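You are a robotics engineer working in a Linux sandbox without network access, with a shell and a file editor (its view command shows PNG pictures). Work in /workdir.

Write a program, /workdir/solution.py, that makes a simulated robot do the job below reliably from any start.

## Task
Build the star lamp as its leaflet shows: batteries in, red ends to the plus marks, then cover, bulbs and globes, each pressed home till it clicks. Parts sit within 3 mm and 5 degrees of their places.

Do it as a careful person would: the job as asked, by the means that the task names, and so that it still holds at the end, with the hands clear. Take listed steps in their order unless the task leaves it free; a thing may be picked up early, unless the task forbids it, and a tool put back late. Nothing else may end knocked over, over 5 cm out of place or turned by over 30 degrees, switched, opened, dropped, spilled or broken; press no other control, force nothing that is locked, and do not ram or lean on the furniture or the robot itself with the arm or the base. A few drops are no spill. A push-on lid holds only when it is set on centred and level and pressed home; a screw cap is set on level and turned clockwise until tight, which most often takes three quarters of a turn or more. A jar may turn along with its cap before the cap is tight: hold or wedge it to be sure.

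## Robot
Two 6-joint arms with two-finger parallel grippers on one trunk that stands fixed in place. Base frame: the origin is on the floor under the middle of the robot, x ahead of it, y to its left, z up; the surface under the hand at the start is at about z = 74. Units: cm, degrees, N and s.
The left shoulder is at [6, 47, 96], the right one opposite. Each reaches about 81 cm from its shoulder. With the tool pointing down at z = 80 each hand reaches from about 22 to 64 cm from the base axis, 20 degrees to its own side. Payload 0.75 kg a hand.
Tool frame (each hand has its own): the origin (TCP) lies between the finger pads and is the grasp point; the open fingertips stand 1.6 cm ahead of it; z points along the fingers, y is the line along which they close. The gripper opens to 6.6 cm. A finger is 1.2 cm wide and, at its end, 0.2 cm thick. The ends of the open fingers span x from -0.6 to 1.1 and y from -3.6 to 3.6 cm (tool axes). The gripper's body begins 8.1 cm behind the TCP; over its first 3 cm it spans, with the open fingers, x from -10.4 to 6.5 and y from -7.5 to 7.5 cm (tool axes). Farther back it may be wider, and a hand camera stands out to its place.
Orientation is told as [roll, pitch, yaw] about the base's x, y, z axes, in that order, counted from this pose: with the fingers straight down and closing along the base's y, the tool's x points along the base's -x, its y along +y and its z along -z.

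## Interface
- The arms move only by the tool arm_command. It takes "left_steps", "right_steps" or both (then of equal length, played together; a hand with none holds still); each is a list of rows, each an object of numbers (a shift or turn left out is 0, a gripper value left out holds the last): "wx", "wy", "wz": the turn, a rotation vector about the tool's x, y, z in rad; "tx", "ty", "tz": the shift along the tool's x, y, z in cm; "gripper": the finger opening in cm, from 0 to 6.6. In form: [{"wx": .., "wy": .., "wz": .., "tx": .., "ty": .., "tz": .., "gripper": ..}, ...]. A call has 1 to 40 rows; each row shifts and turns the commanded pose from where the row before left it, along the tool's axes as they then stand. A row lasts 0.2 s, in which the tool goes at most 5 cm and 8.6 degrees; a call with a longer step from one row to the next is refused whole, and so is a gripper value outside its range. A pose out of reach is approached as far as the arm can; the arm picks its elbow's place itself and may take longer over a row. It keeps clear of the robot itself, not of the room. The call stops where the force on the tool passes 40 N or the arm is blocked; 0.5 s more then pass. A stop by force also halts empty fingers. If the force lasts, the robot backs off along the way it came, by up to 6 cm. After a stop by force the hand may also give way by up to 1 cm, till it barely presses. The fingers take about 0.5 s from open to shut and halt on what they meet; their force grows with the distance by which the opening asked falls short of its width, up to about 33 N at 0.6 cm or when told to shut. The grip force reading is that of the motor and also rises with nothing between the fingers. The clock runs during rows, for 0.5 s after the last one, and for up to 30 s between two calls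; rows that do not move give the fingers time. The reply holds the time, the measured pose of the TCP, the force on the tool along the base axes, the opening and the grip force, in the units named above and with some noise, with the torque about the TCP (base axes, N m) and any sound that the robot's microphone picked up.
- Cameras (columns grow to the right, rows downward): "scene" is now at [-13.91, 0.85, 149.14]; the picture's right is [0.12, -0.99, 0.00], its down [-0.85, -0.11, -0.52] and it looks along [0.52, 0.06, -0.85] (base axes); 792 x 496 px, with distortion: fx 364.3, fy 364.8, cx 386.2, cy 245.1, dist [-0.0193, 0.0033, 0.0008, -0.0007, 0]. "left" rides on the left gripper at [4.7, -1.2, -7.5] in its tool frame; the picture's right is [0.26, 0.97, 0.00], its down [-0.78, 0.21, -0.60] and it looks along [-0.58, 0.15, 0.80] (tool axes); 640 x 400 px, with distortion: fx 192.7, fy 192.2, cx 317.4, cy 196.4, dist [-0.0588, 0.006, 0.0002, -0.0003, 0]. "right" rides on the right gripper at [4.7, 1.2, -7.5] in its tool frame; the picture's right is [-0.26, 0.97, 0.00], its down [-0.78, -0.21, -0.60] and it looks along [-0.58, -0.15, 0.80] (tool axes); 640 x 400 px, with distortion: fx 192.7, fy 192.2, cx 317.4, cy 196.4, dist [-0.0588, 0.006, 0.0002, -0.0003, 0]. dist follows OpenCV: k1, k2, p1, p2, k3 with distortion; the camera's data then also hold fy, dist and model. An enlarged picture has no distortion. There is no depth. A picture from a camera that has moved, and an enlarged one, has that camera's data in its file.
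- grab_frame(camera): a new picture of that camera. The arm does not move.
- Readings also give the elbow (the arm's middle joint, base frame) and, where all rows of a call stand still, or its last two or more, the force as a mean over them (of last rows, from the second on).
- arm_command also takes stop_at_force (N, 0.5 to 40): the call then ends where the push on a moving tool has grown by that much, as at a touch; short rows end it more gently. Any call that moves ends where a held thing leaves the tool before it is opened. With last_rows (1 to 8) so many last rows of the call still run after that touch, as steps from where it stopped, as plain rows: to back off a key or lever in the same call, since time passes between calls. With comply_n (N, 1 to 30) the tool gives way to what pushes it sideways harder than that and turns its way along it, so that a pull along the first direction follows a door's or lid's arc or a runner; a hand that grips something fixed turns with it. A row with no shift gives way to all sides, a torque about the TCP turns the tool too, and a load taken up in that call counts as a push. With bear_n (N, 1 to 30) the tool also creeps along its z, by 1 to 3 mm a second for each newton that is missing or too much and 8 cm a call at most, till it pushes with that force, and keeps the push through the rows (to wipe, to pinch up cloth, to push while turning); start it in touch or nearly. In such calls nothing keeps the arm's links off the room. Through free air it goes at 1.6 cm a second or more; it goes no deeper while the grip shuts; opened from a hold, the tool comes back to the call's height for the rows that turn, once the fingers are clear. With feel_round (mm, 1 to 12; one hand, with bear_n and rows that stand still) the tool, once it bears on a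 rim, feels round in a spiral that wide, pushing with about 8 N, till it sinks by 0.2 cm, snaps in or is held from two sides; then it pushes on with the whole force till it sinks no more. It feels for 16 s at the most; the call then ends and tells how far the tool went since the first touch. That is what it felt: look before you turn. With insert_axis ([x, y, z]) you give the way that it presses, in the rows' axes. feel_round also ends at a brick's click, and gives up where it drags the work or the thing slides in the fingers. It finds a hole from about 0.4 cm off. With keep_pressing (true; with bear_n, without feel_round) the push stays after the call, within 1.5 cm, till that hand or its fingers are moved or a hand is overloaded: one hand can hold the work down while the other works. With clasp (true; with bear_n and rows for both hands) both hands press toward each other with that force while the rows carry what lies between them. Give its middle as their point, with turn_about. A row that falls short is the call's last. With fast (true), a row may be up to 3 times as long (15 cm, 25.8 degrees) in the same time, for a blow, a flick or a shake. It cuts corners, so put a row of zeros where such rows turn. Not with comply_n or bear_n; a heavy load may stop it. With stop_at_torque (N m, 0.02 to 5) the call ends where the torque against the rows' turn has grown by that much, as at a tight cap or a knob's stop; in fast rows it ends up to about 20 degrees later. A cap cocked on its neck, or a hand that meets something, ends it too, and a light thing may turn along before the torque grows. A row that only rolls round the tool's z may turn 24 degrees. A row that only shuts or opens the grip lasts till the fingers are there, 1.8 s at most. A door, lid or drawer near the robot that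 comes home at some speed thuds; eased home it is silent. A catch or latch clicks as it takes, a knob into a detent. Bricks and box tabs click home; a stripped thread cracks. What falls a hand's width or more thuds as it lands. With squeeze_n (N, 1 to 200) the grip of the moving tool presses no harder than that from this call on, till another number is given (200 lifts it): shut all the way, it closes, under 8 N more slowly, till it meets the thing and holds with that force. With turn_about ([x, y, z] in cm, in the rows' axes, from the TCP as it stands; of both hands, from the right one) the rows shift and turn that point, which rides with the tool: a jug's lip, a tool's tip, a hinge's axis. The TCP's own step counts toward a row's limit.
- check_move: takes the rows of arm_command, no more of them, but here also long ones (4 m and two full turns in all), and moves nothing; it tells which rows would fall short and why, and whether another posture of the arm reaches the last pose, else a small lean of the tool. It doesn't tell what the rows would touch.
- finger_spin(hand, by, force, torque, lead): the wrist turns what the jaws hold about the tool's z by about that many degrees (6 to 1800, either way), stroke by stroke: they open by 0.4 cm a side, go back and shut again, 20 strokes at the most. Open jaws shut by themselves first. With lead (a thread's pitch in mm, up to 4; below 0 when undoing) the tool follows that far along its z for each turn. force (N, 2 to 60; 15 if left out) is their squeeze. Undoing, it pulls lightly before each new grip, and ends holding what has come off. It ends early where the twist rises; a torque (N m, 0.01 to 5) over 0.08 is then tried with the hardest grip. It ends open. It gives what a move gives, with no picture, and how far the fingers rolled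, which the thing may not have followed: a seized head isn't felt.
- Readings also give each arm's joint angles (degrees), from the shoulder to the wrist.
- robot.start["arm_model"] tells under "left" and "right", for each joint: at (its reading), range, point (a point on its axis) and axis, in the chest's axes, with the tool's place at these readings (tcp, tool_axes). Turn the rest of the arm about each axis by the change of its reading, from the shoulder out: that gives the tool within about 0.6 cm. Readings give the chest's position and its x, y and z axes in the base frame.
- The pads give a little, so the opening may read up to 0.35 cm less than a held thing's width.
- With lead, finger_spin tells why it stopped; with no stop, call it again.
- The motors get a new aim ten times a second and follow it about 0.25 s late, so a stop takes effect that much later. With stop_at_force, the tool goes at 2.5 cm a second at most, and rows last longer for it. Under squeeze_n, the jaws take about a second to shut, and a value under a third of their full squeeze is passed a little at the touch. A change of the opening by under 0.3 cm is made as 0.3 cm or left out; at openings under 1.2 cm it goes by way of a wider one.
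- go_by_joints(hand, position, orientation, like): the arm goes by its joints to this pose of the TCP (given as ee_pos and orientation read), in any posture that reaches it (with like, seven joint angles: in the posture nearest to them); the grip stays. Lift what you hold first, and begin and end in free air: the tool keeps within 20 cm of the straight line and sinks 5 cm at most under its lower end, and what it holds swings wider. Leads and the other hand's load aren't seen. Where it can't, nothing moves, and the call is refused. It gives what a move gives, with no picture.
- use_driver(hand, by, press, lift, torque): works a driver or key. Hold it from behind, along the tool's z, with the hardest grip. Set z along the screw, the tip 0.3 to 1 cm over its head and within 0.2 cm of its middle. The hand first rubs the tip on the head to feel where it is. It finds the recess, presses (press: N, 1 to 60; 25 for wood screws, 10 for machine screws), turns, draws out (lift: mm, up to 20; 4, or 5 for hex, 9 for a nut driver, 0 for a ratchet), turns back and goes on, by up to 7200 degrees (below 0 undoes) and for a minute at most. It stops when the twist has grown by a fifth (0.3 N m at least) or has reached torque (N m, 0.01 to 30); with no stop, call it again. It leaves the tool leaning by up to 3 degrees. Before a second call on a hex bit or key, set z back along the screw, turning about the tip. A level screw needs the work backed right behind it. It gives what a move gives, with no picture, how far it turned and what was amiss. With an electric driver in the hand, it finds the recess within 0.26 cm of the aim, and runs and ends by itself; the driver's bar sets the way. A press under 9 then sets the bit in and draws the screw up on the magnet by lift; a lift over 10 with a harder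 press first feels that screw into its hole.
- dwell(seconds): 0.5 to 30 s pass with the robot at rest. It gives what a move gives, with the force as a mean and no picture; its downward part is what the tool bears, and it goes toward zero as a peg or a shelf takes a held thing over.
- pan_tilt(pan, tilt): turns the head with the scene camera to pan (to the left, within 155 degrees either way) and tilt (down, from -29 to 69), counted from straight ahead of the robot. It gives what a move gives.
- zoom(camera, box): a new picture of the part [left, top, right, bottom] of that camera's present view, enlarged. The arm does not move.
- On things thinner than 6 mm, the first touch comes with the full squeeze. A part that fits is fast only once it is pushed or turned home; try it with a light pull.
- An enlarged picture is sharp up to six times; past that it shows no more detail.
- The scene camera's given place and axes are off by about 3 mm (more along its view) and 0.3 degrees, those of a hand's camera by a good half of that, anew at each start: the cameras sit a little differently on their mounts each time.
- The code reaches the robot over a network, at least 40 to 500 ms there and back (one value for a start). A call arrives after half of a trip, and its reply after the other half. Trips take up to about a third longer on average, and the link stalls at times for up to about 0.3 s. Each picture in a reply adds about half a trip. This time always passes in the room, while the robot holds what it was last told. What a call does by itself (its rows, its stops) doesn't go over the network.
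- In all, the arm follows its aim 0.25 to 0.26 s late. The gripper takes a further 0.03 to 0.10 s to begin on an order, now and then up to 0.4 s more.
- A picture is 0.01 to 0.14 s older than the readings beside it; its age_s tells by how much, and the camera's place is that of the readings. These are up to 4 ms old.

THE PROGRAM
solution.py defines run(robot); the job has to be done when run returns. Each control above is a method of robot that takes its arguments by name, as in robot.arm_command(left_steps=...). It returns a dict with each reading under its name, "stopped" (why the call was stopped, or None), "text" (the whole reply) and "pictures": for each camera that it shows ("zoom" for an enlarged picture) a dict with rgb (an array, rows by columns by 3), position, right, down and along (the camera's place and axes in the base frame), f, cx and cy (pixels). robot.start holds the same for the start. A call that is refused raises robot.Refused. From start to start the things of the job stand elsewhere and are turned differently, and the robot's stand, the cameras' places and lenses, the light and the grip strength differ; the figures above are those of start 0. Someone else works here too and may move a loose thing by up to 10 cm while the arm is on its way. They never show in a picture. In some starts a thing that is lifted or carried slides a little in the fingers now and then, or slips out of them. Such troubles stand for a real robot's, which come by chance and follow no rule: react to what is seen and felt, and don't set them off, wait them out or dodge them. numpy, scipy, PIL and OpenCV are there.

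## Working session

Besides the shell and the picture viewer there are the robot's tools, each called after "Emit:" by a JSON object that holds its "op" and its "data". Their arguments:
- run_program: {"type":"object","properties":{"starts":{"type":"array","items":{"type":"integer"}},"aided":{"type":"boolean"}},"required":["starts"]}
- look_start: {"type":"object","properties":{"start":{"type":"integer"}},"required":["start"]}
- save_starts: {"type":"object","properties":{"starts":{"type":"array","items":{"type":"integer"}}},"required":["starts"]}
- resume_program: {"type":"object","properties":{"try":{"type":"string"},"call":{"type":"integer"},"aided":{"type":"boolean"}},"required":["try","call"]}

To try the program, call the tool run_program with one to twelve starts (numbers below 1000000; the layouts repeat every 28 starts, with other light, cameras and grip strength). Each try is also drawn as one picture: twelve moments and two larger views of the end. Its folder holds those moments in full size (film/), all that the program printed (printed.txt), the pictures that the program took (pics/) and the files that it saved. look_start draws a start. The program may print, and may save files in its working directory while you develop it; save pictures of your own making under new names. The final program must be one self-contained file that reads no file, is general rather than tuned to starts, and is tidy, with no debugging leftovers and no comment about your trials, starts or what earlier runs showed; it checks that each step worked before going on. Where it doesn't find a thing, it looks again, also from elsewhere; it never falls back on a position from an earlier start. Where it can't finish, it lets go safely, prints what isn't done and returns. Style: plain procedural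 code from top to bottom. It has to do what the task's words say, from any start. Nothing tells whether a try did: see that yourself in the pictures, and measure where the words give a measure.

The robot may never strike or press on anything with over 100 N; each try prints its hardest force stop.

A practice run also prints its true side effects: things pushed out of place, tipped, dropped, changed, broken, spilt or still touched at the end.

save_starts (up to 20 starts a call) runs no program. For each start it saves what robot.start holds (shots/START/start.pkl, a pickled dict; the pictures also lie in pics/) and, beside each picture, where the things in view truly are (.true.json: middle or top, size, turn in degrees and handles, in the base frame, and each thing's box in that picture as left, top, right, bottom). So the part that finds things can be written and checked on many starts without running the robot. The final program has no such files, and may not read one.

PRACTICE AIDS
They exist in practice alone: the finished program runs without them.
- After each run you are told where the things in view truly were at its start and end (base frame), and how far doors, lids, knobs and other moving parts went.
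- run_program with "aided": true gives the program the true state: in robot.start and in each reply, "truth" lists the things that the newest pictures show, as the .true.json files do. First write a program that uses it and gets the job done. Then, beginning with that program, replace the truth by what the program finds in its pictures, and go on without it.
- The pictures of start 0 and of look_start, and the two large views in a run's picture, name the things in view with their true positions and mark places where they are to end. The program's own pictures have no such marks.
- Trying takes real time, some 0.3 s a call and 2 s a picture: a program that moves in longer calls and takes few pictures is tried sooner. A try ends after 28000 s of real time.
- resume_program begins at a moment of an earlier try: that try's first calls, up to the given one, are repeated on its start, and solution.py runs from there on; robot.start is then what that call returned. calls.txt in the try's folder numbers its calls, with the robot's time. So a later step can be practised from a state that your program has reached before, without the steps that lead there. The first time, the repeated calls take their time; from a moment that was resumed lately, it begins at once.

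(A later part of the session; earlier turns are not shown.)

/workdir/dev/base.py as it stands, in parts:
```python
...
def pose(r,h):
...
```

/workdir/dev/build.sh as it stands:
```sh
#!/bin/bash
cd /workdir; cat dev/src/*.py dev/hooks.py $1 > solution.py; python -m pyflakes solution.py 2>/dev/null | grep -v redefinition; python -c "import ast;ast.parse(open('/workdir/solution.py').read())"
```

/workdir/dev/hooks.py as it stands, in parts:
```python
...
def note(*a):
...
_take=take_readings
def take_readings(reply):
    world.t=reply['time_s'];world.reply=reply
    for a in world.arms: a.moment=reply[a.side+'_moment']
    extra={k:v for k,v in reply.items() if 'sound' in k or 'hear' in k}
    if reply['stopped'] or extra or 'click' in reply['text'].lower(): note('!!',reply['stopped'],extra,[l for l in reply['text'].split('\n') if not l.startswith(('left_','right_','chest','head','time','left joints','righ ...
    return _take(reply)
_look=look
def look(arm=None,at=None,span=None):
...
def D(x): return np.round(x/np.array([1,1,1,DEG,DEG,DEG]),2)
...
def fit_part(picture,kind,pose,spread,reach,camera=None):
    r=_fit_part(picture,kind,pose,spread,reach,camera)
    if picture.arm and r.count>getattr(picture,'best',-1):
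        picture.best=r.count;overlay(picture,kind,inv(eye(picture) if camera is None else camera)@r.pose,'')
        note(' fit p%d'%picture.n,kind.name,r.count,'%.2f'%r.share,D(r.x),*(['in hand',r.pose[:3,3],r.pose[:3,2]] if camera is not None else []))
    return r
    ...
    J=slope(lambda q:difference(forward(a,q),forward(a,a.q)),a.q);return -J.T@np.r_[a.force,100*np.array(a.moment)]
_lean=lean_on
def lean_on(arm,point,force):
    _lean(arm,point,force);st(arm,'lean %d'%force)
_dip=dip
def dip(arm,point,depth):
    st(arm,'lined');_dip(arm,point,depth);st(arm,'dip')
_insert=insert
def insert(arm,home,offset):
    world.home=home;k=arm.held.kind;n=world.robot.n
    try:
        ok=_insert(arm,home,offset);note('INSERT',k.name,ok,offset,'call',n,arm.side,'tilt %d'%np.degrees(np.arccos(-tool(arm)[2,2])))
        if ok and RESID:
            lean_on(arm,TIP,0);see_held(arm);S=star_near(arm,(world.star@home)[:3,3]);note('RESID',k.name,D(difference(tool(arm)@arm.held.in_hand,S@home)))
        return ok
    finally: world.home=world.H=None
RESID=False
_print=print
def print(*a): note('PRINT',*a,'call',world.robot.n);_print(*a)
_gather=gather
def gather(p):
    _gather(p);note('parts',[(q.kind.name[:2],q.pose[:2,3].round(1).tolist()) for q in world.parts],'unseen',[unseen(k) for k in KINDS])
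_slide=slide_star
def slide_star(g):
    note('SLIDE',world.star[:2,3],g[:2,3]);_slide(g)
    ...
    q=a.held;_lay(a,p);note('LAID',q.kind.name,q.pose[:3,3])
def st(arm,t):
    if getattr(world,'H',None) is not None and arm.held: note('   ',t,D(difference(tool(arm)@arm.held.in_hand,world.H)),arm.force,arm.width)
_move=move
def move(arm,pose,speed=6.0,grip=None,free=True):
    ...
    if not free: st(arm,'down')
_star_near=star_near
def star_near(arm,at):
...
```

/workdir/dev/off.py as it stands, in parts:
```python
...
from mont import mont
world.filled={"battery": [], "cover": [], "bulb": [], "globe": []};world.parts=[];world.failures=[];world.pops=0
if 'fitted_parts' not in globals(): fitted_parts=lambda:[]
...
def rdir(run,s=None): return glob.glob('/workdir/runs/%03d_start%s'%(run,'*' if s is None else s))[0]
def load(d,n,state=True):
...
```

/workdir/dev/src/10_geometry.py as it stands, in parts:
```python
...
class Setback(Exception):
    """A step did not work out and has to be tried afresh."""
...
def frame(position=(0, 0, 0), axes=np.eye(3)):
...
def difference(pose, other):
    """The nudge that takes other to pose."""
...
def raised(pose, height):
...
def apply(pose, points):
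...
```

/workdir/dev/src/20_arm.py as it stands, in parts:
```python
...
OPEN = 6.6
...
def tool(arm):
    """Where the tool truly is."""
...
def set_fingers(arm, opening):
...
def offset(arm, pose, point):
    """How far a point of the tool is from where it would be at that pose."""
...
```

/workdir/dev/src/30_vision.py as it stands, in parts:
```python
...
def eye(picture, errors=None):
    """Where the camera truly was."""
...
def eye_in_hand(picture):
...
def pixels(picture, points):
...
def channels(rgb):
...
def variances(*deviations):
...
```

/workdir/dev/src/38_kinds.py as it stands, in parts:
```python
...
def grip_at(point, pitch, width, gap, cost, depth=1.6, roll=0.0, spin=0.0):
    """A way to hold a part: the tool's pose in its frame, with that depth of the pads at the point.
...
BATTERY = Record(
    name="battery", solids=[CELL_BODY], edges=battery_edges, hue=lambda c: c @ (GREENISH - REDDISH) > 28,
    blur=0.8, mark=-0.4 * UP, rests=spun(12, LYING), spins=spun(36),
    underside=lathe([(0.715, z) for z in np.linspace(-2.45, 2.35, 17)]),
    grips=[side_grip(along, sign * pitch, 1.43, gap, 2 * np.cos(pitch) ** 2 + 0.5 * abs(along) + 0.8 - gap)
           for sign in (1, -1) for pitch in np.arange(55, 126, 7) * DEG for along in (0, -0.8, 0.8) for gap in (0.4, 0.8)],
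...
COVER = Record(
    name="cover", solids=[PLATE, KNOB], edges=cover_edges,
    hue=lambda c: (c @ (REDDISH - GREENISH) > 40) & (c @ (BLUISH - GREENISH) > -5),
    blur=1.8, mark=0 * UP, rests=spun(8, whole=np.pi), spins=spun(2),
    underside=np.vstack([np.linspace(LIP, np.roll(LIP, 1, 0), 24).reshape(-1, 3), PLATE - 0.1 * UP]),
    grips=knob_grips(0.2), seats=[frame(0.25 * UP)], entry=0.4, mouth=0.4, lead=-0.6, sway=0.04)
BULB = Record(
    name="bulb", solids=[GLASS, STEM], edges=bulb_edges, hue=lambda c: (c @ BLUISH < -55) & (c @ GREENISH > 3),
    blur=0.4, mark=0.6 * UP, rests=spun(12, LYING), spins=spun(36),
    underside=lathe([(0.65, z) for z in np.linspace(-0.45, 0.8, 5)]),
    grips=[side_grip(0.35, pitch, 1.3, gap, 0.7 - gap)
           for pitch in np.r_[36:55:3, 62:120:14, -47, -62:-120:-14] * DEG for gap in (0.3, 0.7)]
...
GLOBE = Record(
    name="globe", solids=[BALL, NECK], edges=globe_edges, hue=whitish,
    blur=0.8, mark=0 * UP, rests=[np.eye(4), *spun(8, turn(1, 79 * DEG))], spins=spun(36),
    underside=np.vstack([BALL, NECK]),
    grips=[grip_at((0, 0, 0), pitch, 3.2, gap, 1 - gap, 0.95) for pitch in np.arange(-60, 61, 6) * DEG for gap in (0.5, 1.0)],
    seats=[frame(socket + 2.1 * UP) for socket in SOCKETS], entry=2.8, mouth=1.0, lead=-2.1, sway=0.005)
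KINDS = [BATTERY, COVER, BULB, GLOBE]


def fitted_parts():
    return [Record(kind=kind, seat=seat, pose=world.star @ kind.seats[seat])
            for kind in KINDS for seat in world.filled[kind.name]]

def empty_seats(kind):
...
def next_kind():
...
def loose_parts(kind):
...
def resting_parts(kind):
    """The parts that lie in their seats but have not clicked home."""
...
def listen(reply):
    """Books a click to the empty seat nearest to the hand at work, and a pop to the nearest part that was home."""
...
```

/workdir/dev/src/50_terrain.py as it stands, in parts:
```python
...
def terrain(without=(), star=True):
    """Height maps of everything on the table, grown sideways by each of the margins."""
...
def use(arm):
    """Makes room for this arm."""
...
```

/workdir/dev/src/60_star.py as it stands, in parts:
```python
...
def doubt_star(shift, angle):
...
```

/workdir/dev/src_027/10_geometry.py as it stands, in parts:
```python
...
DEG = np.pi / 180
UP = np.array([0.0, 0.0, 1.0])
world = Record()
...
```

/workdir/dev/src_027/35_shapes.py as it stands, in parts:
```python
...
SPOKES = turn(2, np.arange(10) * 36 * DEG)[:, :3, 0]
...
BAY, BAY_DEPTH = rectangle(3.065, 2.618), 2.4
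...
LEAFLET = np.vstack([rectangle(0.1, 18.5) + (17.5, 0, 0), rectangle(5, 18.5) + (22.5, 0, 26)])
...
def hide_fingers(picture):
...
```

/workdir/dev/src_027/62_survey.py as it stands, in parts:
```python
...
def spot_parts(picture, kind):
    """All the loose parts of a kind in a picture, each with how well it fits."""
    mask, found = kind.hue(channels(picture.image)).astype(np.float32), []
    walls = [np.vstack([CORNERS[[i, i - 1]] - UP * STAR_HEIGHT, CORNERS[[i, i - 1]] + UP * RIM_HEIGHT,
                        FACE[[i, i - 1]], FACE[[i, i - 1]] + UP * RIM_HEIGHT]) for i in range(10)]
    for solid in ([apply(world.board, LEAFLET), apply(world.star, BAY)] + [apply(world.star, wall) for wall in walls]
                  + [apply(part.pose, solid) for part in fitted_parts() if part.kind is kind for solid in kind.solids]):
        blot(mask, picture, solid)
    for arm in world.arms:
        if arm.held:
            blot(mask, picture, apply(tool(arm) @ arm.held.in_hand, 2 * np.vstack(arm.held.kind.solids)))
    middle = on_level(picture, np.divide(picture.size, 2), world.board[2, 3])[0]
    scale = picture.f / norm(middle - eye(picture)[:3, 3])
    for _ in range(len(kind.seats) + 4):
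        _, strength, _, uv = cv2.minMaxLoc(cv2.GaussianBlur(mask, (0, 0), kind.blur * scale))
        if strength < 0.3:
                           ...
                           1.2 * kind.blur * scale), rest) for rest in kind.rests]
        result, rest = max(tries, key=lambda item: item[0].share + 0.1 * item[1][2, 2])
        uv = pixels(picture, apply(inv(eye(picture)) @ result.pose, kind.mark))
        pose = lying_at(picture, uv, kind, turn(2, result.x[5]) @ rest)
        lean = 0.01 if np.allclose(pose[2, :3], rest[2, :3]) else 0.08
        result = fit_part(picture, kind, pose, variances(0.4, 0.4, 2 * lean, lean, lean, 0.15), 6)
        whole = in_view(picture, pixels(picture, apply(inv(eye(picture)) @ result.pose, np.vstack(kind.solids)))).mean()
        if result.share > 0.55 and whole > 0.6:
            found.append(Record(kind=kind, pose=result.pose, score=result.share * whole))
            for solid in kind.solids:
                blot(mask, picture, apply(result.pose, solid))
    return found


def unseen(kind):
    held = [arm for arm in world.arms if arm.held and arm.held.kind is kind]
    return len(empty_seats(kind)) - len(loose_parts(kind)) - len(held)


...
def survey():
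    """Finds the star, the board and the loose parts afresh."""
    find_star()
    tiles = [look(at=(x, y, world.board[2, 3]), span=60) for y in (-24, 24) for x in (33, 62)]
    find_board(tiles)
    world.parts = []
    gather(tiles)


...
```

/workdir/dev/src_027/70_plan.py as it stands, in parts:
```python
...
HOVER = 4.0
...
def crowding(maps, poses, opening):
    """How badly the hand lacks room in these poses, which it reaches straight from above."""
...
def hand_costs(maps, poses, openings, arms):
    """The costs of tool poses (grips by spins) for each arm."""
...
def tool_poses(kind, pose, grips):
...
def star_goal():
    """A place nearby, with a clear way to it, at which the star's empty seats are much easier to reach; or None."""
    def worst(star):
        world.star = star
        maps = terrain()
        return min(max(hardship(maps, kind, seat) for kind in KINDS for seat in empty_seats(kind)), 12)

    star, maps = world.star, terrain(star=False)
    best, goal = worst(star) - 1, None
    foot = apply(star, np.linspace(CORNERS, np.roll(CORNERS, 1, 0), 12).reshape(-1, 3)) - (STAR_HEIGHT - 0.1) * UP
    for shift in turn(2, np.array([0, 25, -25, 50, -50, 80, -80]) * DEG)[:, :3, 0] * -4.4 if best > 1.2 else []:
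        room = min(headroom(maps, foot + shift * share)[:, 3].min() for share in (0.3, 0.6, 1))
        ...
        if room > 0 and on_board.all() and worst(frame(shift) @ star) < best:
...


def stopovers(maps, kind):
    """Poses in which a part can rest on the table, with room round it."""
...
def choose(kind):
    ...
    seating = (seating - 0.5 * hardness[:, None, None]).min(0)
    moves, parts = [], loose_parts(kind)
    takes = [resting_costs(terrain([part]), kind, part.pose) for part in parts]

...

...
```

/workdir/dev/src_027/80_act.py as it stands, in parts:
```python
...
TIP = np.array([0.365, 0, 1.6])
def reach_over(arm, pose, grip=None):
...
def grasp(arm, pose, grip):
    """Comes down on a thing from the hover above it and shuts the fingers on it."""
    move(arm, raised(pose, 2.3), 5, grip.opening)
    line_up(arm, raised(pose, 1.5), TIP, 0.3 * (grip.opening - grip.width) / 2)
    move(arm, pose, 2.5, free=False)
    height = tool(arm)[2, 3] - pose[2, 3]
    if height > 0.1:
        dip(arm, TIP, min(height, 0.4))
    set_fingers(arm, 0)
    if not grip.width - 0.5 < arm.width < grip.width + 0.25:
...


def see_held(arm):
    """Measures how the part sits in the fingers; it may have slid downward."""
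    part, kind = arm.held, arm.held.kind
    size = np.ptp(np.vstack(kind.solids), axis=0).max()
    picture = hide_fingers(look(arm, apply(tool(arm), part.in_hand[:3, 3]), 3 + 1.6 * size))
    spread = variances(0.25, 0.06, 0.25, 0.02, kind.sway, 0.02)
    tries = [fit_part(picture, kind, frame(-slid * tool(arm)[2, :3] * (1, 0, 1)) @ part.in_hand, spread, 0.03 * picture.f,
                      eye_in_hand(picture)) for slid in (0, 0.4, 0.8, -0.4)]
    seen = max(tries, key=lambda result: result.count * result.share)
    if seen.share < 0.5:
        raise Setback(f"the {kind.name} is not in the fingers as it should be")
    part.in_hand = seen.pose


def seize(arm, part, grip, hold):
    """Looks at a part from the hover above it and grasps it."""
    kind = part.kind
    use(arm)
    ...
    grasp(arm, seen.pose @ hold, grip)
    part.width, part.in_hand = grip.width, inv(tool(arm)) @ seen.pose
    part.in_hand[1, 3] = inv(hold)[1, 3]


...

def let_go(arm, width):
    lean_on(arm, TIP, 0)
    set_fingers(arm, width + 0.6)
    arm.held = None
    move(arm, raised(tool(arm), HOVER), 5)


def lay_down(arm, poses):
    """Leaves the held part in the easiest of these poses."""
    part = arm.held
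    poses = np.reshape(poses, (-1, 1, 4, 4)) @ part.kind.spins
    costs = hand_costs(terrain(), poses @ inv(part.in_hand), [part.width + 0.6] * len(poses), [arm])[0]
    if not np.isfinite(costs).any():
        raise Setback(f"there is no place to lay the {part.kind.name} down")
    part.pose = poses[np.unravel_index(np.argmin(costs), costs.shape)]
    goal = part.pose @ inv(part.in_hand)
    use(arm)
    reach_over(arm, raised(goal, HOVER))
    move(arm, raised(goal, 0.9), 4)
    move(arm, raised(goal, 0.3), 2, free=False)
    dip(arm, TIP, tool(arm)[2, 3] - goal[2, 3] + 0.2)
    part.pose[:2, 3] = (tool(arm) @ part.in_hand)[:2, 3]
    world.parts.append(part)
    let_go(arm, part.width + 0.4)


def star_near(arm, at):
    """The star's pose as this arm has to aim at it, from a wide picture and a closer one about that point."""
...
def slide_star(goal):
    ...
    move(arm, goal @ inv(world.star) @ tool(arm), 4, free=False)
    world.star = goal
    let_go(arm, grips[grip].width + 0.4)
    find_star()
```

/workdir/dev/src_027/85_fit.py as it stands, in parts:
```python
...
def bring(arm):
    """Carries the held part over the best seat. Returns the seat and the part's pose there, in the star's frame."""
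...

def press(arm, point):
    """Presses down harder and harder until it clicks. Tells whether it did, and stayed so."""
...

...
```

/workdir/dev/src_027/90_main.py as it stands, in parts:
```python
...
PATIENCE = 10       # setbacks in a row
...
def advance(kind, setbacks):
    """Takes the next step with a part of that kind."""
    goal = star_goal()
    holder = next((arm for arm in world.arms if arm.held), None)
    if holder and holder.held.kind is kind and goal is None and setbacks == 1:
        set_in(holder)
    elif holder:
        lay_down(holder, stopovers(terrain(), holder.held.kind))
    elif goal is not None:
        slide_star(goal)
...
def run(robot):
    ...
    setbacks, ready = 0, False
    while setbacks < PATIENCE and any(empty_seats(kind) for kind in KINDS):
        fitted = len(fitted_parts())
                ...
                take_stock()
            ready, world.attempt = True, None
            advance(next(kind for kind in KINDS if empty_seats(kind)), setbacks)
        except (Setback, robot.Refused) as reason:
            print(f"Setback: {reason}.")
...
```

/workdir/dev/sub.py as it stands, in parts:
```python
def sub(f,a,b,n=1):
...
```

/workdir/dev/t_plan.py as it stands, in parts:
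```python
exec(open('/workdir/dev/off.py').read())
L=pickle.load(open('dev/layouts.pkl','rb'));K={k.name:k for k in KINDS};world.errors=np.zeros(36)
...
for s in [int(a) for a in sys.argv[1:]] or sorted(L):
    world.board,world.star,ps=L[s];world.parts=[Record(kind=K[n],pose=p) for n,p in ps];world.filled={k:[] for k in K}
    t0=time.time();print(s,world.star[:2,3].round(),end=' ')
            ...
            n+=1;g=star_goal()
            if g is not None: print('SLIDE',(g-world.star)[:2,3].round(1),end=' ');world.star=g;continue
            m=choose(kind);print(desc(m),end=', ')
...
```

View /workdir/pics/m.png

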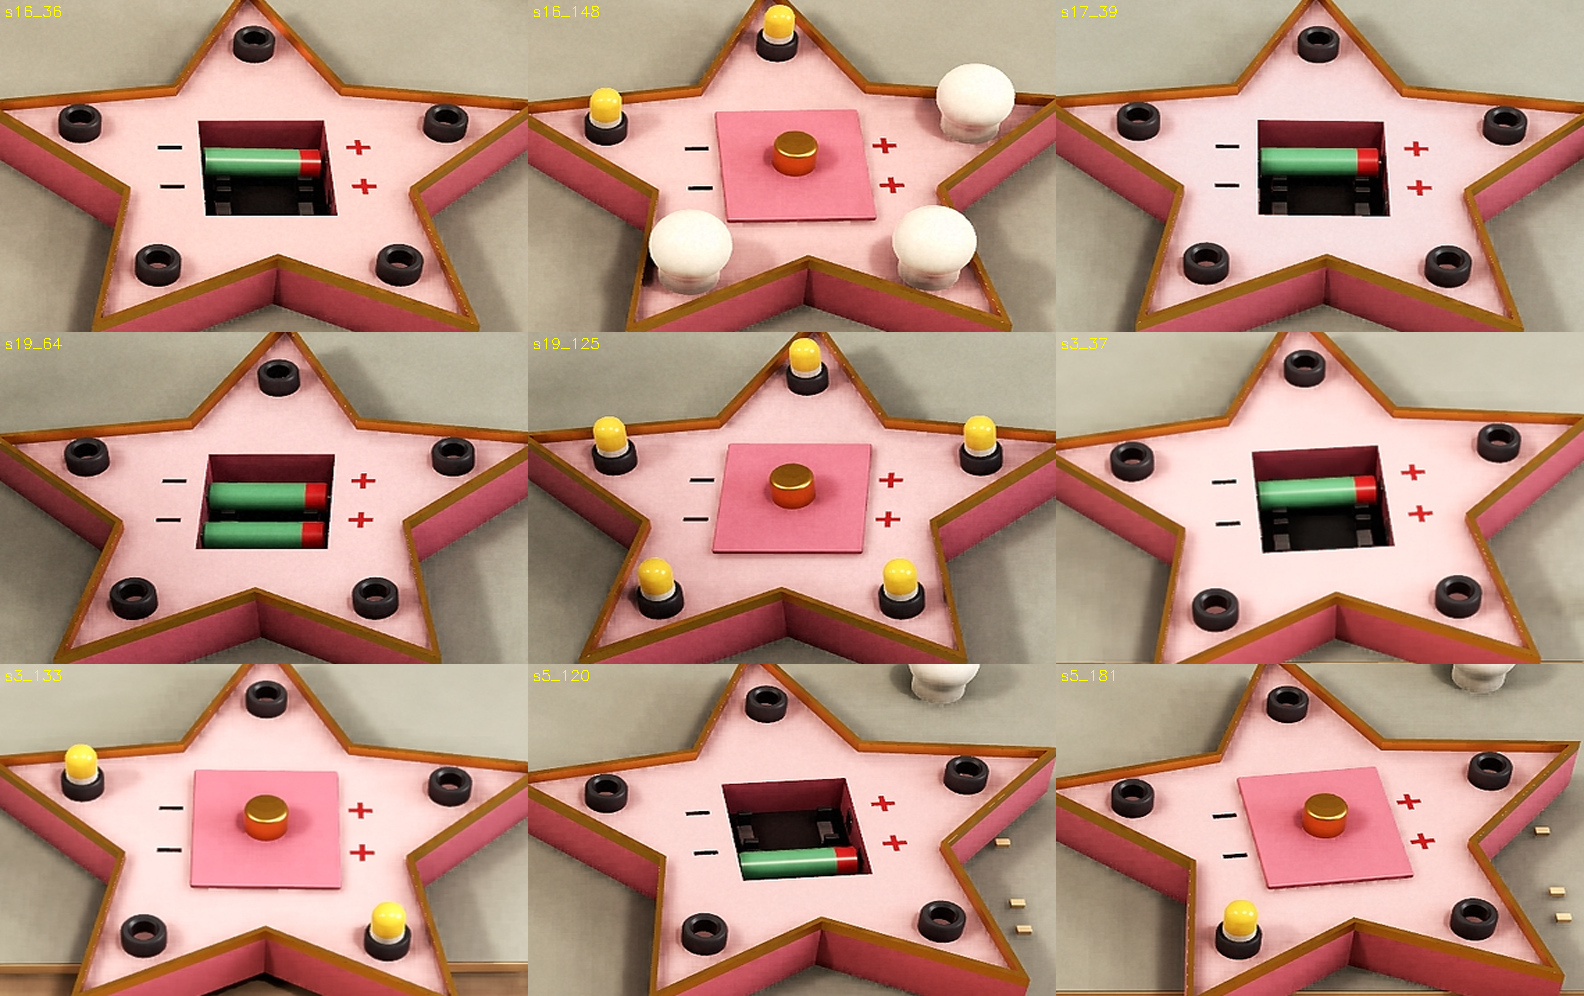

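```bash
cd /workdir; cat > /tmp/e.py <<'EOF'
exec(open('/workdir/dev/sub.py').read())
sub('62','''    for solid in ([apply(world.board, LEAFLET), apply(world.star, BAY)] + [apply(world.star, wall) for wall in walls]
                  + [apply(part.pose, solid) for part in fitted_parts() if part.kind is kind for solid in kind.solids]):
''','''    seated = [part for part in fitted_parts() if part.kind is kind] + resting_parts(kind)
    for solid in ([apply(world.board, LEAFLET)] + [apply(world.star, wall) for wall in walls + [BAY] * (kind is not BATTERY)]
                  + [apply(part.pose, solid) for part in seated for solid in kind.solids]):
''')
sub('62','Record(kind=kind, pose=result.pose, score=result.share * whole)','Record(kind=kind, pose=result.pose, seat=None, score=result.share * whole)')
sub('62','''def unseen(kind):''','''def spot_resting(kind):
    """The parts of that kind which are seen in seats where nothing has clicked home."""
    picture, found = look(at=world.star[:3, 3], span=40), []
    hue = cv2.GaussianBlur(kind.hue(channels(picture.image)).astype(np.float32), (0, 0), 5)
    for seat in empty_seats(kind):
        result = fit_part(picture, kind, world.star @ kind.seats[seat], variances([0.25] * 3, 0.02, 0.02, 0.02), 9)
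        mark = pixels(picture, apply(inv(eye(picture)) @ result.pose, kind.mark))
        if result.share > 0.45 and (kind is COVER or cv2.getRectSubPix(hue, (1, 1), tuple(mark))[0, 0] > 0.4):
            found.append(Record(kind=kind, pose=result.pose, seat=seat))
    return found


def unseen(kind):''')
sub('62','''    world.parts = []
    gather(tiles)''','''    world.parts = spot_resting(next_kind()) if next_kind() else []
    gather(tiles)''')
sub('70','''    moves, parts = [], loose_parts(kind)''','''    moves, parts = [], resting_parts(kind) or loose_parts(kind)''')
sub('70','''    best, goal = worst(star) - 1, None''','''    best, goal = worst(star) - 1, None
    if best < (10 if world.slides else 1.2):
        return None''')
sub('70',''' * -4.4 if best > 1.2 else []:''',''' * -4.4:''')
sub('80','''    move(arm, raised(pose, 2.3), 5, grip.opening)
    line_up(arm, raised(pose, 1.5), TIP, 0.3 * (grip.opening - grip.width) / 2)
    move(arm, pose, 2.5, free=False)
    height = tool(arm)[2, 3] - pose[2, 3]
    if height > 0.1:
        dip(arm, TIP, min(height, 0.4))
''','''    set_fingers(arm, grip.opening)
    line_up(arm, raised(pose, 1.5), TIP, 0.25 * (grip.opening - grip.width))
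    descend(arm, pose, TIP, 0.7)
''')
s=open('dev/src/80_act.py').read()
a=s.index('def see_held');b=s.index('def seize')
s=s[:a]+'''def see_held(arm):
    """Measures how the part sits in the fingers, where it may have slid down or been pushed up."""
    part, kind = arm.held, arm.held.kind
    size = np.ptp(np.vstack(kind.solids), axis=0).max()
    picture = hide_fingers(look(arm, apply(tool(arm), part.in_hand[:3, 3]), 3.5 + 1.6 * size))
    spread, best = variances(0.15, 0.06, 0.15, 0.02, kind.sway, 0.02), 0
    for slid in (0, 0.4, 0.8, -0.4, -0.8):
        seen = fit_part(picture, kind, frame(-slid * tool(arm)[2, :3] * (1, 0, 1)) @ part.gripped, spread,
                        0.03 * picture.f, eye_in_hand(picture))
        score = seen.count * seen.share * (1 - 0.3 * norm(seen.x[:3]) - 0.1 * abs(slid))
        if seen.share > 0.5 and score > best:
            part.in_hand, best = seen.pose, score
    if best == 0:
        raise Setback(f"the {kind.name} is not in the fingers as it should be")


'''+s[b:]
open('dev/src/80_act.py','w').write(s)
sub('80','''    part.width, part.in_hand = grip.width, inv(tool(arm)) @ seen.pose
    part.in_hand[1, 3] = inv(hold)[1, 3]
''','''    part.in_hand = part.gripped = inv(tool(arm)) @ seen.pose
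    part.width, part.seat, part.gripped[1, 3] = grip.width, None, inv(hold)[1, 3]
''')
sub('80','''def let_go(arm, width):
    lean_on(arm, TIP, 0)
    set_fingers(arm, width + 0.6)
    arm.held = None
''','''def let_go(arm):
    """Opens the fingers as far as there is room, and lifts the hand away."""
    maps, openings = terrain(), np.minimum(arm.width + np.array([0.7, 1.1, 1.7]), OPEN)
    set_fingers(arm, min(openings, key=lambda opening: crowding(maps, tool(arm), opening) - 0.1 * opening))
    arm.held = None
''')
sub('80','''    poses = np.reshape(poses, (-1, 1, 4, 4)) @ part.kind.spins
    costs = hand_costs(terrain(), poses @ inv(part.in_hand), [part.width + 0.6] * len(poses), [arm])[0]
    if not np.isfinite(costs).any():
        raise Setback(f"there is no place to lay the {part.kind.name} down")
    part.pose = poses[np.unravel_index(np.argmin(costs), costs.shape)]
    goal = part.pose @ inv(part.in_hand)
    use(arm)
    reach_over(arm, raised(goal, HOVER))
    move(arm, raised(goal, 0.9), 4)
    move(arm, raised(goal, 0.3), 2, free=False)
    dip(arm, TIP, tool(arm)[2, 3] - goal[2, 3] + 0.2)
    part.pose[:2, 3] = (tool(arm) @ part.in_hand)[:2, 3]
    world.parts.append(part)
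    let_go(arm, part.width + 0.4)
''','''    maps, poses = terrain(), np.reshape(poses, (-1, 1, 4, 4)) @ part.kind.spins
    for lift in (0, 0.6, 1.2):
        costs = hand_costs(maps, raised(poses, lift) @ inv(part.in_hand), [part.width + 0.6] * len(poses), [arm])[0]
        if np.isfinite(costs).any():
            break
    else:
        raise Setback(f"there is no place to lay the {part.kind.name} down")
    part.pose = poses[np.unravel_index(np.argmin(costs), costs.shape)]
    goal = part.pose @ inv(part.in_hand)
    use(arm)
    reach_over(arm, raised(goal, HOVER))
    move(arm, raised(goal, lift + 1), 4)
    descend(arm, raised(goal, -0.1), TIP)
    part.pose[:2, 3] = (tool(arm) @ part.in_hand)[:2, 3]
    let_go(arm)
    world.parts.append(part)
''')
sub('80','''    world.star = goal
    let_go(arm, grips[grip].width + 0.4)''','''    world.star, world.slides = goal, world.slides + 1
    let_go(arm)''')
s=open('dev/src/85_fit.py').read()
s=s[:s.index('def press(')]+'''def press(arm, point, forces):
    """Presses down harder and harder until something clicks or gives way, then eases off."""
    posture, start, fitted = arm.q, tool(arm), len(fitted_parts())
    for force in forces:
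        lean_on(arm, posture, point, force)
        if len(fitted_parts()) != fitted or offset(arm, start, point)[2] < -0.5:
            break
    lean_on(arm, posture, point, 3)


def insert(arm, home, shift, depth):
    """One try at lowering the held part into its place; if it gets down to that height, it is pressed and let go."""
    part, kind = arm.held, arm.held.kind
    see_held(arm)
    place = frame(shift) @ star_near(arm, (world.star @ home)[:3, 3]) @ home
    goal = place @ inv(part.in_hand)
    lead = apply(inv(goal), place[:3, 3] + kind.lead * UP)
    if kind.entry > kind.mouth:
        line_up(arm, raised(goal, kind.entry + 0.1), lead, 0.2)
    line_up(arm, raised(goal, kind.mouth + 0.25), lead, 0.12)
    doubt_star(0.2, 1.0 * DEG)
    left = descend(arm, goal, lead)
    if arm.held and left > depth:
        move(arm, raised(tool(arm), kind.entry + 1.3 - left), 3, free=False)
        return
    if arm.held:
        press(arm, lead, (9, 13, 17))
    let_go(arm)


def press_home(kind, seat):
    """Presses a part that rests in its seat home with the fingertips."""
    world.presses += 1
    top = frame((*kind.seats[seat][:2, 3], apply(kind.seats[seat], np.vstack(kind.solids))[:, 2].max()))
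    poses = tool_poses(BULB, top, POKES)
    costs = hand_costs(terrain(resting_parts(kind)), world.star @ poses, [poke.opening for poke in POKES], world.arms)
    costs += [[poke.cost] for poke in POKES]
    if not np.isfinite(costs.min()):
        raise Setback(f"no hand can press the {kind.name}")
    side, poke, spin = np.unravel_index(np.argmin(costs), costs.shape)
    arm, world.attempt = world.arms[side], world.star @ poses[poke, spin]
    use(arm)
    reach_over(arm, raised(world.attempt, HOVER), POKES[poke].opening)
    goal = star_near(arm, (world.star @ top)[:3, 3]) @ poses[poke, spin]
    line_up(arm, raised(goal, 0.6), TIP, 0.12)
    doubt_star(0.2, 1.0 * DEG)
    if descend(arm, raised(goal, -0.5), TIP) > 0.1 and seat in empty_seats(kind):
        press(arm, TIP, (12, 17, 22, 27))
    move(arm, raised(tool(arm), HOVER), 5)
    if seat in empty_seats(kind):
        raise Setback(f"the {kind.name} does not click home")


def set_in(arm):
    """Sets the held part into the star, with the aim shifted a little where it does not go in, and presses it home."""
    kind = arm.held.kind
    seat, home = bring(arm)
    for attempt, shift in enumerate(np.vstack([np.zeros((2, 3)), 0.16 * SPOKES[[0, 5, 8, 2]]])):
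        insert(arm, home, shift, 0.4 + 0.02 * attempt)
        if not arm.held:
            break
    else:
        raise Setback(f"the {kind.name} does not go in")
    world.presses = 0
    if seat in empty_seats(kind):
        press_home(kind, seat)
'''
open('dev/src/85_fit.py','w').write(s)
sub('38','''KINDS = [BATTERY, COVER, BULB, GLOBE]
''','''KINDS = [BATTERY, COVER, BULB, GLOBE]

# Ways to press on the top of a part, with the lowest edge of the nearly shut fingertips.
POKES = [grip_at(0.45 * np.clip(pitch / 0.3, -1, 1) * np.array([-np.cos(pitch), 0, np.sin(pitch)]), pitch, 0.4, 0,
                 6 * pitch ** 2) for pitch in np.arange(-54, 55, 6) * DEG]
''')
sub('90','''            lean_on(arm, TIP, 0)''','''            lean_on(arm, arm.q, TIP, 0)''')
sub('90','''    goal = star_goal()
    holder = next((arm for arm in world.arms if arm.held), None)
    if holder and holder.held.kind is kind and goal is None and setbacks == 1:
        set_in(holder)
    elif holder:
        lay_down(holder, stopovers(terrain(), holder.held.kind))
''','''    resting = resting_parts(kind)
    goal = None if resting else star_goal()
    holder = next((arm for arm in world.arms if arm.held), None)
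    if holder and holder.held.kind is kind and not resting and goal is None and setbacks == 1:
        set_in(holder)
    elif holder:
        lay_down(holder, stopovers(terrain(), holder.held.kind))
    elif resting and world.presses < 2:
        press_home(kind, resting[0].seat)
''')
sub('90','''    while setbacks < PATIENCE and any(empty_seats(kind) for kind in KINDS):''','''    while setbacks < PATIENCE and next_kind():''')
sub('90','''            ready, world.attempt = True, None
            advance(next(kind for kind in KINDS if empty_seats(kind)), setbacks)''','''            ready, world.attempt = True, None
            if next_kind():
                advance(next_kind(), setbacks)''')
# hooks
sub('dev/hooks.py',"    for a in world.arms: a.moment=reply[a.side+'_moment']\n","    for a in world.arms: a.moment=reply[a.side+'_moment'];a.force=reply[a.side+'_force']\n")
s=open('dev/hooks.py').read()
a=s.index("    extra={k:v");b=s.index("    return _take(reply)")
s=s[:a]+'''    odd=[l for l in reply['text'].split('\\n') if l and not l.startswith(('left_','right_','chest','head pan','time','left joints','right joints','stops so far'))]
    if odd and world.t>0: note('!!',odd)
'''+s[b:]
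a=s.index("_lean=lean_on");b=s.index("RESID=False")
s=s[:a]+'''_lean=lean_on
def lean_on(arm,posture,point,force):
    _lean(arm,posture,point,force);st(arm,'lean %d'%force)
_line_up=line_up
def line_up(arm,pose,point,within):
    n=world.robot.n;_line_up(arm,pose,point,within);st(arm,'lined%d'%(world.robot.n-n))
_descend=descend
def descend(arm,pose,point,step=0.45):
    n=world.robot.n;r=_descend(arm,pose,point,step);st(arm,'down%d'%(world.robot.n-n));return r
_insert=insert
def insert(arm,home,shift,depth):
    world.home=home;world.P=arm.held;k=arm.held.kind;n=world.robot.n;f=len(fitted_parts())
    try: _insert(arm,home,shift,depth);note('INSERT',k.name,'OK' if len(fitted_parts())>f else 'MISS' if arm.held else 'RESTS',home[:2,3].round(1),shift[:2],'call',n,arm.side,'tilt %d'%np.degrees(np.arccos(-tool(arm)[2,2])))
    finally: world.home=world.H=None
_press_home=press_home
def press_home(kind,seat):
    n=world.robot.n;world.home=frame((*kind.seats[seat][:2,3],apply(kind.seats[seat],np.vstack(kind.solids))[:,2].max()));world.P=Record(in_hand=frame(TIP))
    try: _press_home(kind,seat)
    finally: world.home=world.H=None;note('POKE',kind.name,seat,seat in world.filled[kind.name],'call',n,world.worker.side,'tilt %d'%np.degrees(np.arccos(-tool(world.worker)[2,2])))
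_see_held=see_held
def see_held(arm):
    _see_held(arm);p=arm.held;note(' held p%d'%(len(PICS)-1),p.in_hand[:3,3],D(difference(p.in_hand,p.gripped)),arm.width)
'''+s[b:]
a=s.index("def st(arm,t)");b=s.index("_star_near=star_near")
s=s[:a]+'''def st(arm,t):
    if getattr(world,'H',None) is not None: note('   ',t,D(difference(tool(arm)@world.P.in_hand,world.H))[:6 if hasattr(world.P,'kind') else 3],arm.force,arm.width)
'''+s[b:]
s=s.replace("        note(' fit p%d'%picture.n,kind.name,r.count,'%.2f'%r.share,D(r.x),*(['in hand',r.pose[:3,3],r.pose[:3,2]] if camera is not None else []))","        note(' fit p%d'%picture.n,kind.name,r.count,'%.2f'%r.share,D(r.x))")
open('dev/hooks.py','w').write(s)
sub('dev/off.py',"world.pops=0","world.slides=0")
sub('dev/t_plan.py',"Record(kind=K[n],pose=p) for n,p in ps];","Record(kind=K[n],pose=p,seat=None) for n,p in ps];world.slides=0;")
sub('dev/t_plan.py',"world.star=g;continue","world.star=g;world.slides+=1;continue")
EOF
python /tmp/e.py; echo > /tmp/t0.py; dev/build.sh /tmp/t0.py; (python dev/t_plan.py $(seq 0 13) > /tmp/a.txt &  python dev/t_plan.py $(seq 14 27) > /tmp/b.txt; wait); cat /tmp/a.txt /tmp/b.txt | sed 's/, / /g'
```

```text
0 [54.  0.] | ba R2.7 SLIDE [-4.  -1.9] R2.0 | co R0.3 | bu L0.0 L0.1 L1.7 L*2.0 R0.0 L*2.2 R0.2 | gl L0.0 R0.0 L0.0 R0.0 R0.2 8s
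1 [55.  0.] | ba SLIDE [-4.4  0. ] R0.7 R1.5 | co R0.3 | bu L0.0 L0.0 L0.0 L0.3 L1.6 | gl L0.0 R0.0 R0.0 L0.0 R0.7 6s
14 [54.  0.] | ba SLIDE [-4.   1.9] R1.5 R2.0 | co R0.5 | bu L0.0 L0.0 L1.6 L2.9 L*2.6 L0.2 | gl L0.0 R0.0 R0.0 L0.0 R*2.3 L0.2 7s
15 [60. -5.] | ba SLIDE [-4.4  0. ] R1.0 R1.6 | co R0.4 | bu L0.0 L0.3 L1.5 L*2.0 R0.0 L*3.3 R0.5 | gl R0.0 R0.0 L0.0 R1.6 L*4.3 R1.6 6s
16 [55. -9.] | ba R0.3 R1.7 | co R0.1 | bu L0.0 L0.2 L2.7 L*5.0 R0.0 L*8.4 [38. 11.] R0.2 | gl R0.0 L0.0 R0.0 R0.2 L*3.8 L0.1 5sTraceback (most recent call last):
  File "/workdir/dev/t_plan.py", line 6, in <module>
    world.board,world.star,ps=L[s];world.parts=[Record(kind=K[n],pose=p,seat=None) for n,p in ps];world.slides=0;world.filled={k:[] for k in K}
                              ~^^^
KeyError: 2
Traceback (most recent call last):
  File "/workdir/dev/t_plan.py", line 6, in <module>
    world.board,world.star,ps=L[s];world.parts=[Record(kind=K[n],pose=p,seat=None) for n,p in ps];world.slides=0;world.filled={k:[] for k in K}
                              ~^^^
KeyError: 17
```

```bash
cd /workdir; python dev/t_plan.py 3 4 5 6 7 8 9 10 11 12 13 19 | sed 's/, / /g'; python -c "
import pickle;print(sorted(pickle.load(open('dev/layouts.pkl','rb'))))"; ls shots | tr '\n' ' '
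```

```text
3 [54.  1.] | ba R2.5 R*3.9 L1.9 | co SLIDE [-4.4  0. ] R0.4 | bu L0.0 L0.0 L*2.1 L0.0 L*4.5 R0.0 R*8.4 [ 38. -14.] L0.2 | gl L0.0 R0.0 L0.0 R0.1 R2.1 13s
4 [54. -0.] | ba SLIDE [-4.  -1.9] R0.3 R2.1 | co R0.2 | bu L0.0 L0.2 L0.8 L1.1 L*2.0 R0.0 | gl R0.0 R0.0 L0.0 L0.0 R0.2 7s
5 [60. -5.] | ba SLIDE [-4.4  0. ] R0.9 R1.6 | co R0.4 | bu L0.0 L0.4 L0.8 L*2.0 R0.0 L*2.7 R0.6 | gl R0.0 R0.0 R0.0 L0.0 L*7.1 [73. 18.] R1.6 6s
6 [55. -0.] | ba SLIDE [-4.4  0. ] R1.4 R2.5 | co R0.3 | bu L0.0 L0.0 L0.0 L0.8 L*2.1 R0.0 | gl L0.0 R0.0 L0.0 R0.0 R0.6 7s
7 [55. -5.] | ba R0.8 R2.5 | co R0.3 | bu L0.0 L0.0 L0.3 L*2.1 R0.1 L*2.3 R0.3 | gl L0.0 R0.0 R0.0 L0.0 R1.1 5s
8 [54. -1.] | ba SLIDE [-4.4  0. ] R0.5 R2.5 | co R0.3 | bu L0.0 L0.0 L0.0 L*2.0 R0.0 R*2.3 R0.3 | gl R0.0 R0.0 L0.0 L0.0 R0.3 7s
9 [55. -5.] | ba R0.8 R1.3 | co R0.3 | bu L0.0 L0.0 L0.2 L*2.0 R0.0 L*5.3 R0.3 | gl R0.0 R0.0 L0.0 L0.0 R1.1 4s
10 [55.  1.] | ba SLIDE [-4.4  0. ] R0.9 R1.3 | co R0.7 | bu L0.0 L0.0 L0.0 L0.7 L2.7 | gl L0.0 R0.0 R0.0 L0.0 R1.2 6s
11 [55.  0.] | ba SLIDE [-4.  -1.9] R0.6 R1.2 | co R0.3 | bu L0.0 L0.7 L1.1 L*2.0 R0.0 L*2.2 R0.2 | gl R0.0 L0.0 L0.0 R0.0 R1.7 7s
12 [55.  0.] | ba SLIDE [-4.4  0. ] R0.7 R1.7 | co R0.4 | bu L0.0 L0.0 L0.6 L4.0 L*5.0 R0.0 | gl R0.0 R0.0 R0.0 L0.0 L0.6 7s
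13 [54.  0.] | ba SLIDE [-2.8  3.4] R3.0 R*2.9 L0.9 | co R0.7 | bu L0.0 L1.5 L3.7 R*2.4 R0.0 L*5.2 L0.2 | gl L0.0 R0.0 L0.0 R0.0 Linf [70. 10.] 8s
19 [55. 10.] | ba R*2.8 L0.3 R*3.2 L1.2 | co R*2.1 L0.1 | bu L0.0 L0.0 L2.4 L3.7 L*2.1 R0.1 | gl L0.0 L0.0 R0.1 R*2.0 L0.0 R*2.2 L0.2 7s
[0, 1, 3, 4, 5, 6, 7, 8, 9, 10, 11, 12, 13, 14, 15, 16, 19]
0 1 10 11 12 13 14 15 16 17 18 19 2 20 21 22 23 24 25 26 27 28 29 3 4 5 6 7 8 9 
```

```bash
cd /workdir; cat > /tmp/t.py <<'EOF'
exec(open('/workdir/dev/off.py').read())
d=rdir(27,19);p=load(d,125);load(d,126);look=lambda **k:p
print([(q.seat,q.pose[:3,3]) for q in spot_resting(BULB)],spot_resting(GLOBE))
world.worker=world.arms[0];world.worker.q=np.array([-40,30,80,0,60,0])*DEG
listen({'heard':'pop'});print(world.filled);listen({'heard':'snap'});print(world.filled)
EOF
python /tmp/t.py; dev/build.sh /tmp/t0.py
```

```text
[(4, array([56.08,  2.65, 79.08]))] []
{'battery': [0, 1], 'cover': [0], 'bulb': [3, 1, 0], 'globe': []}
{'battery': [0, 1], 'cover': [0], 'bulb': [3, 1, 0, 2], 'globe': []}
```

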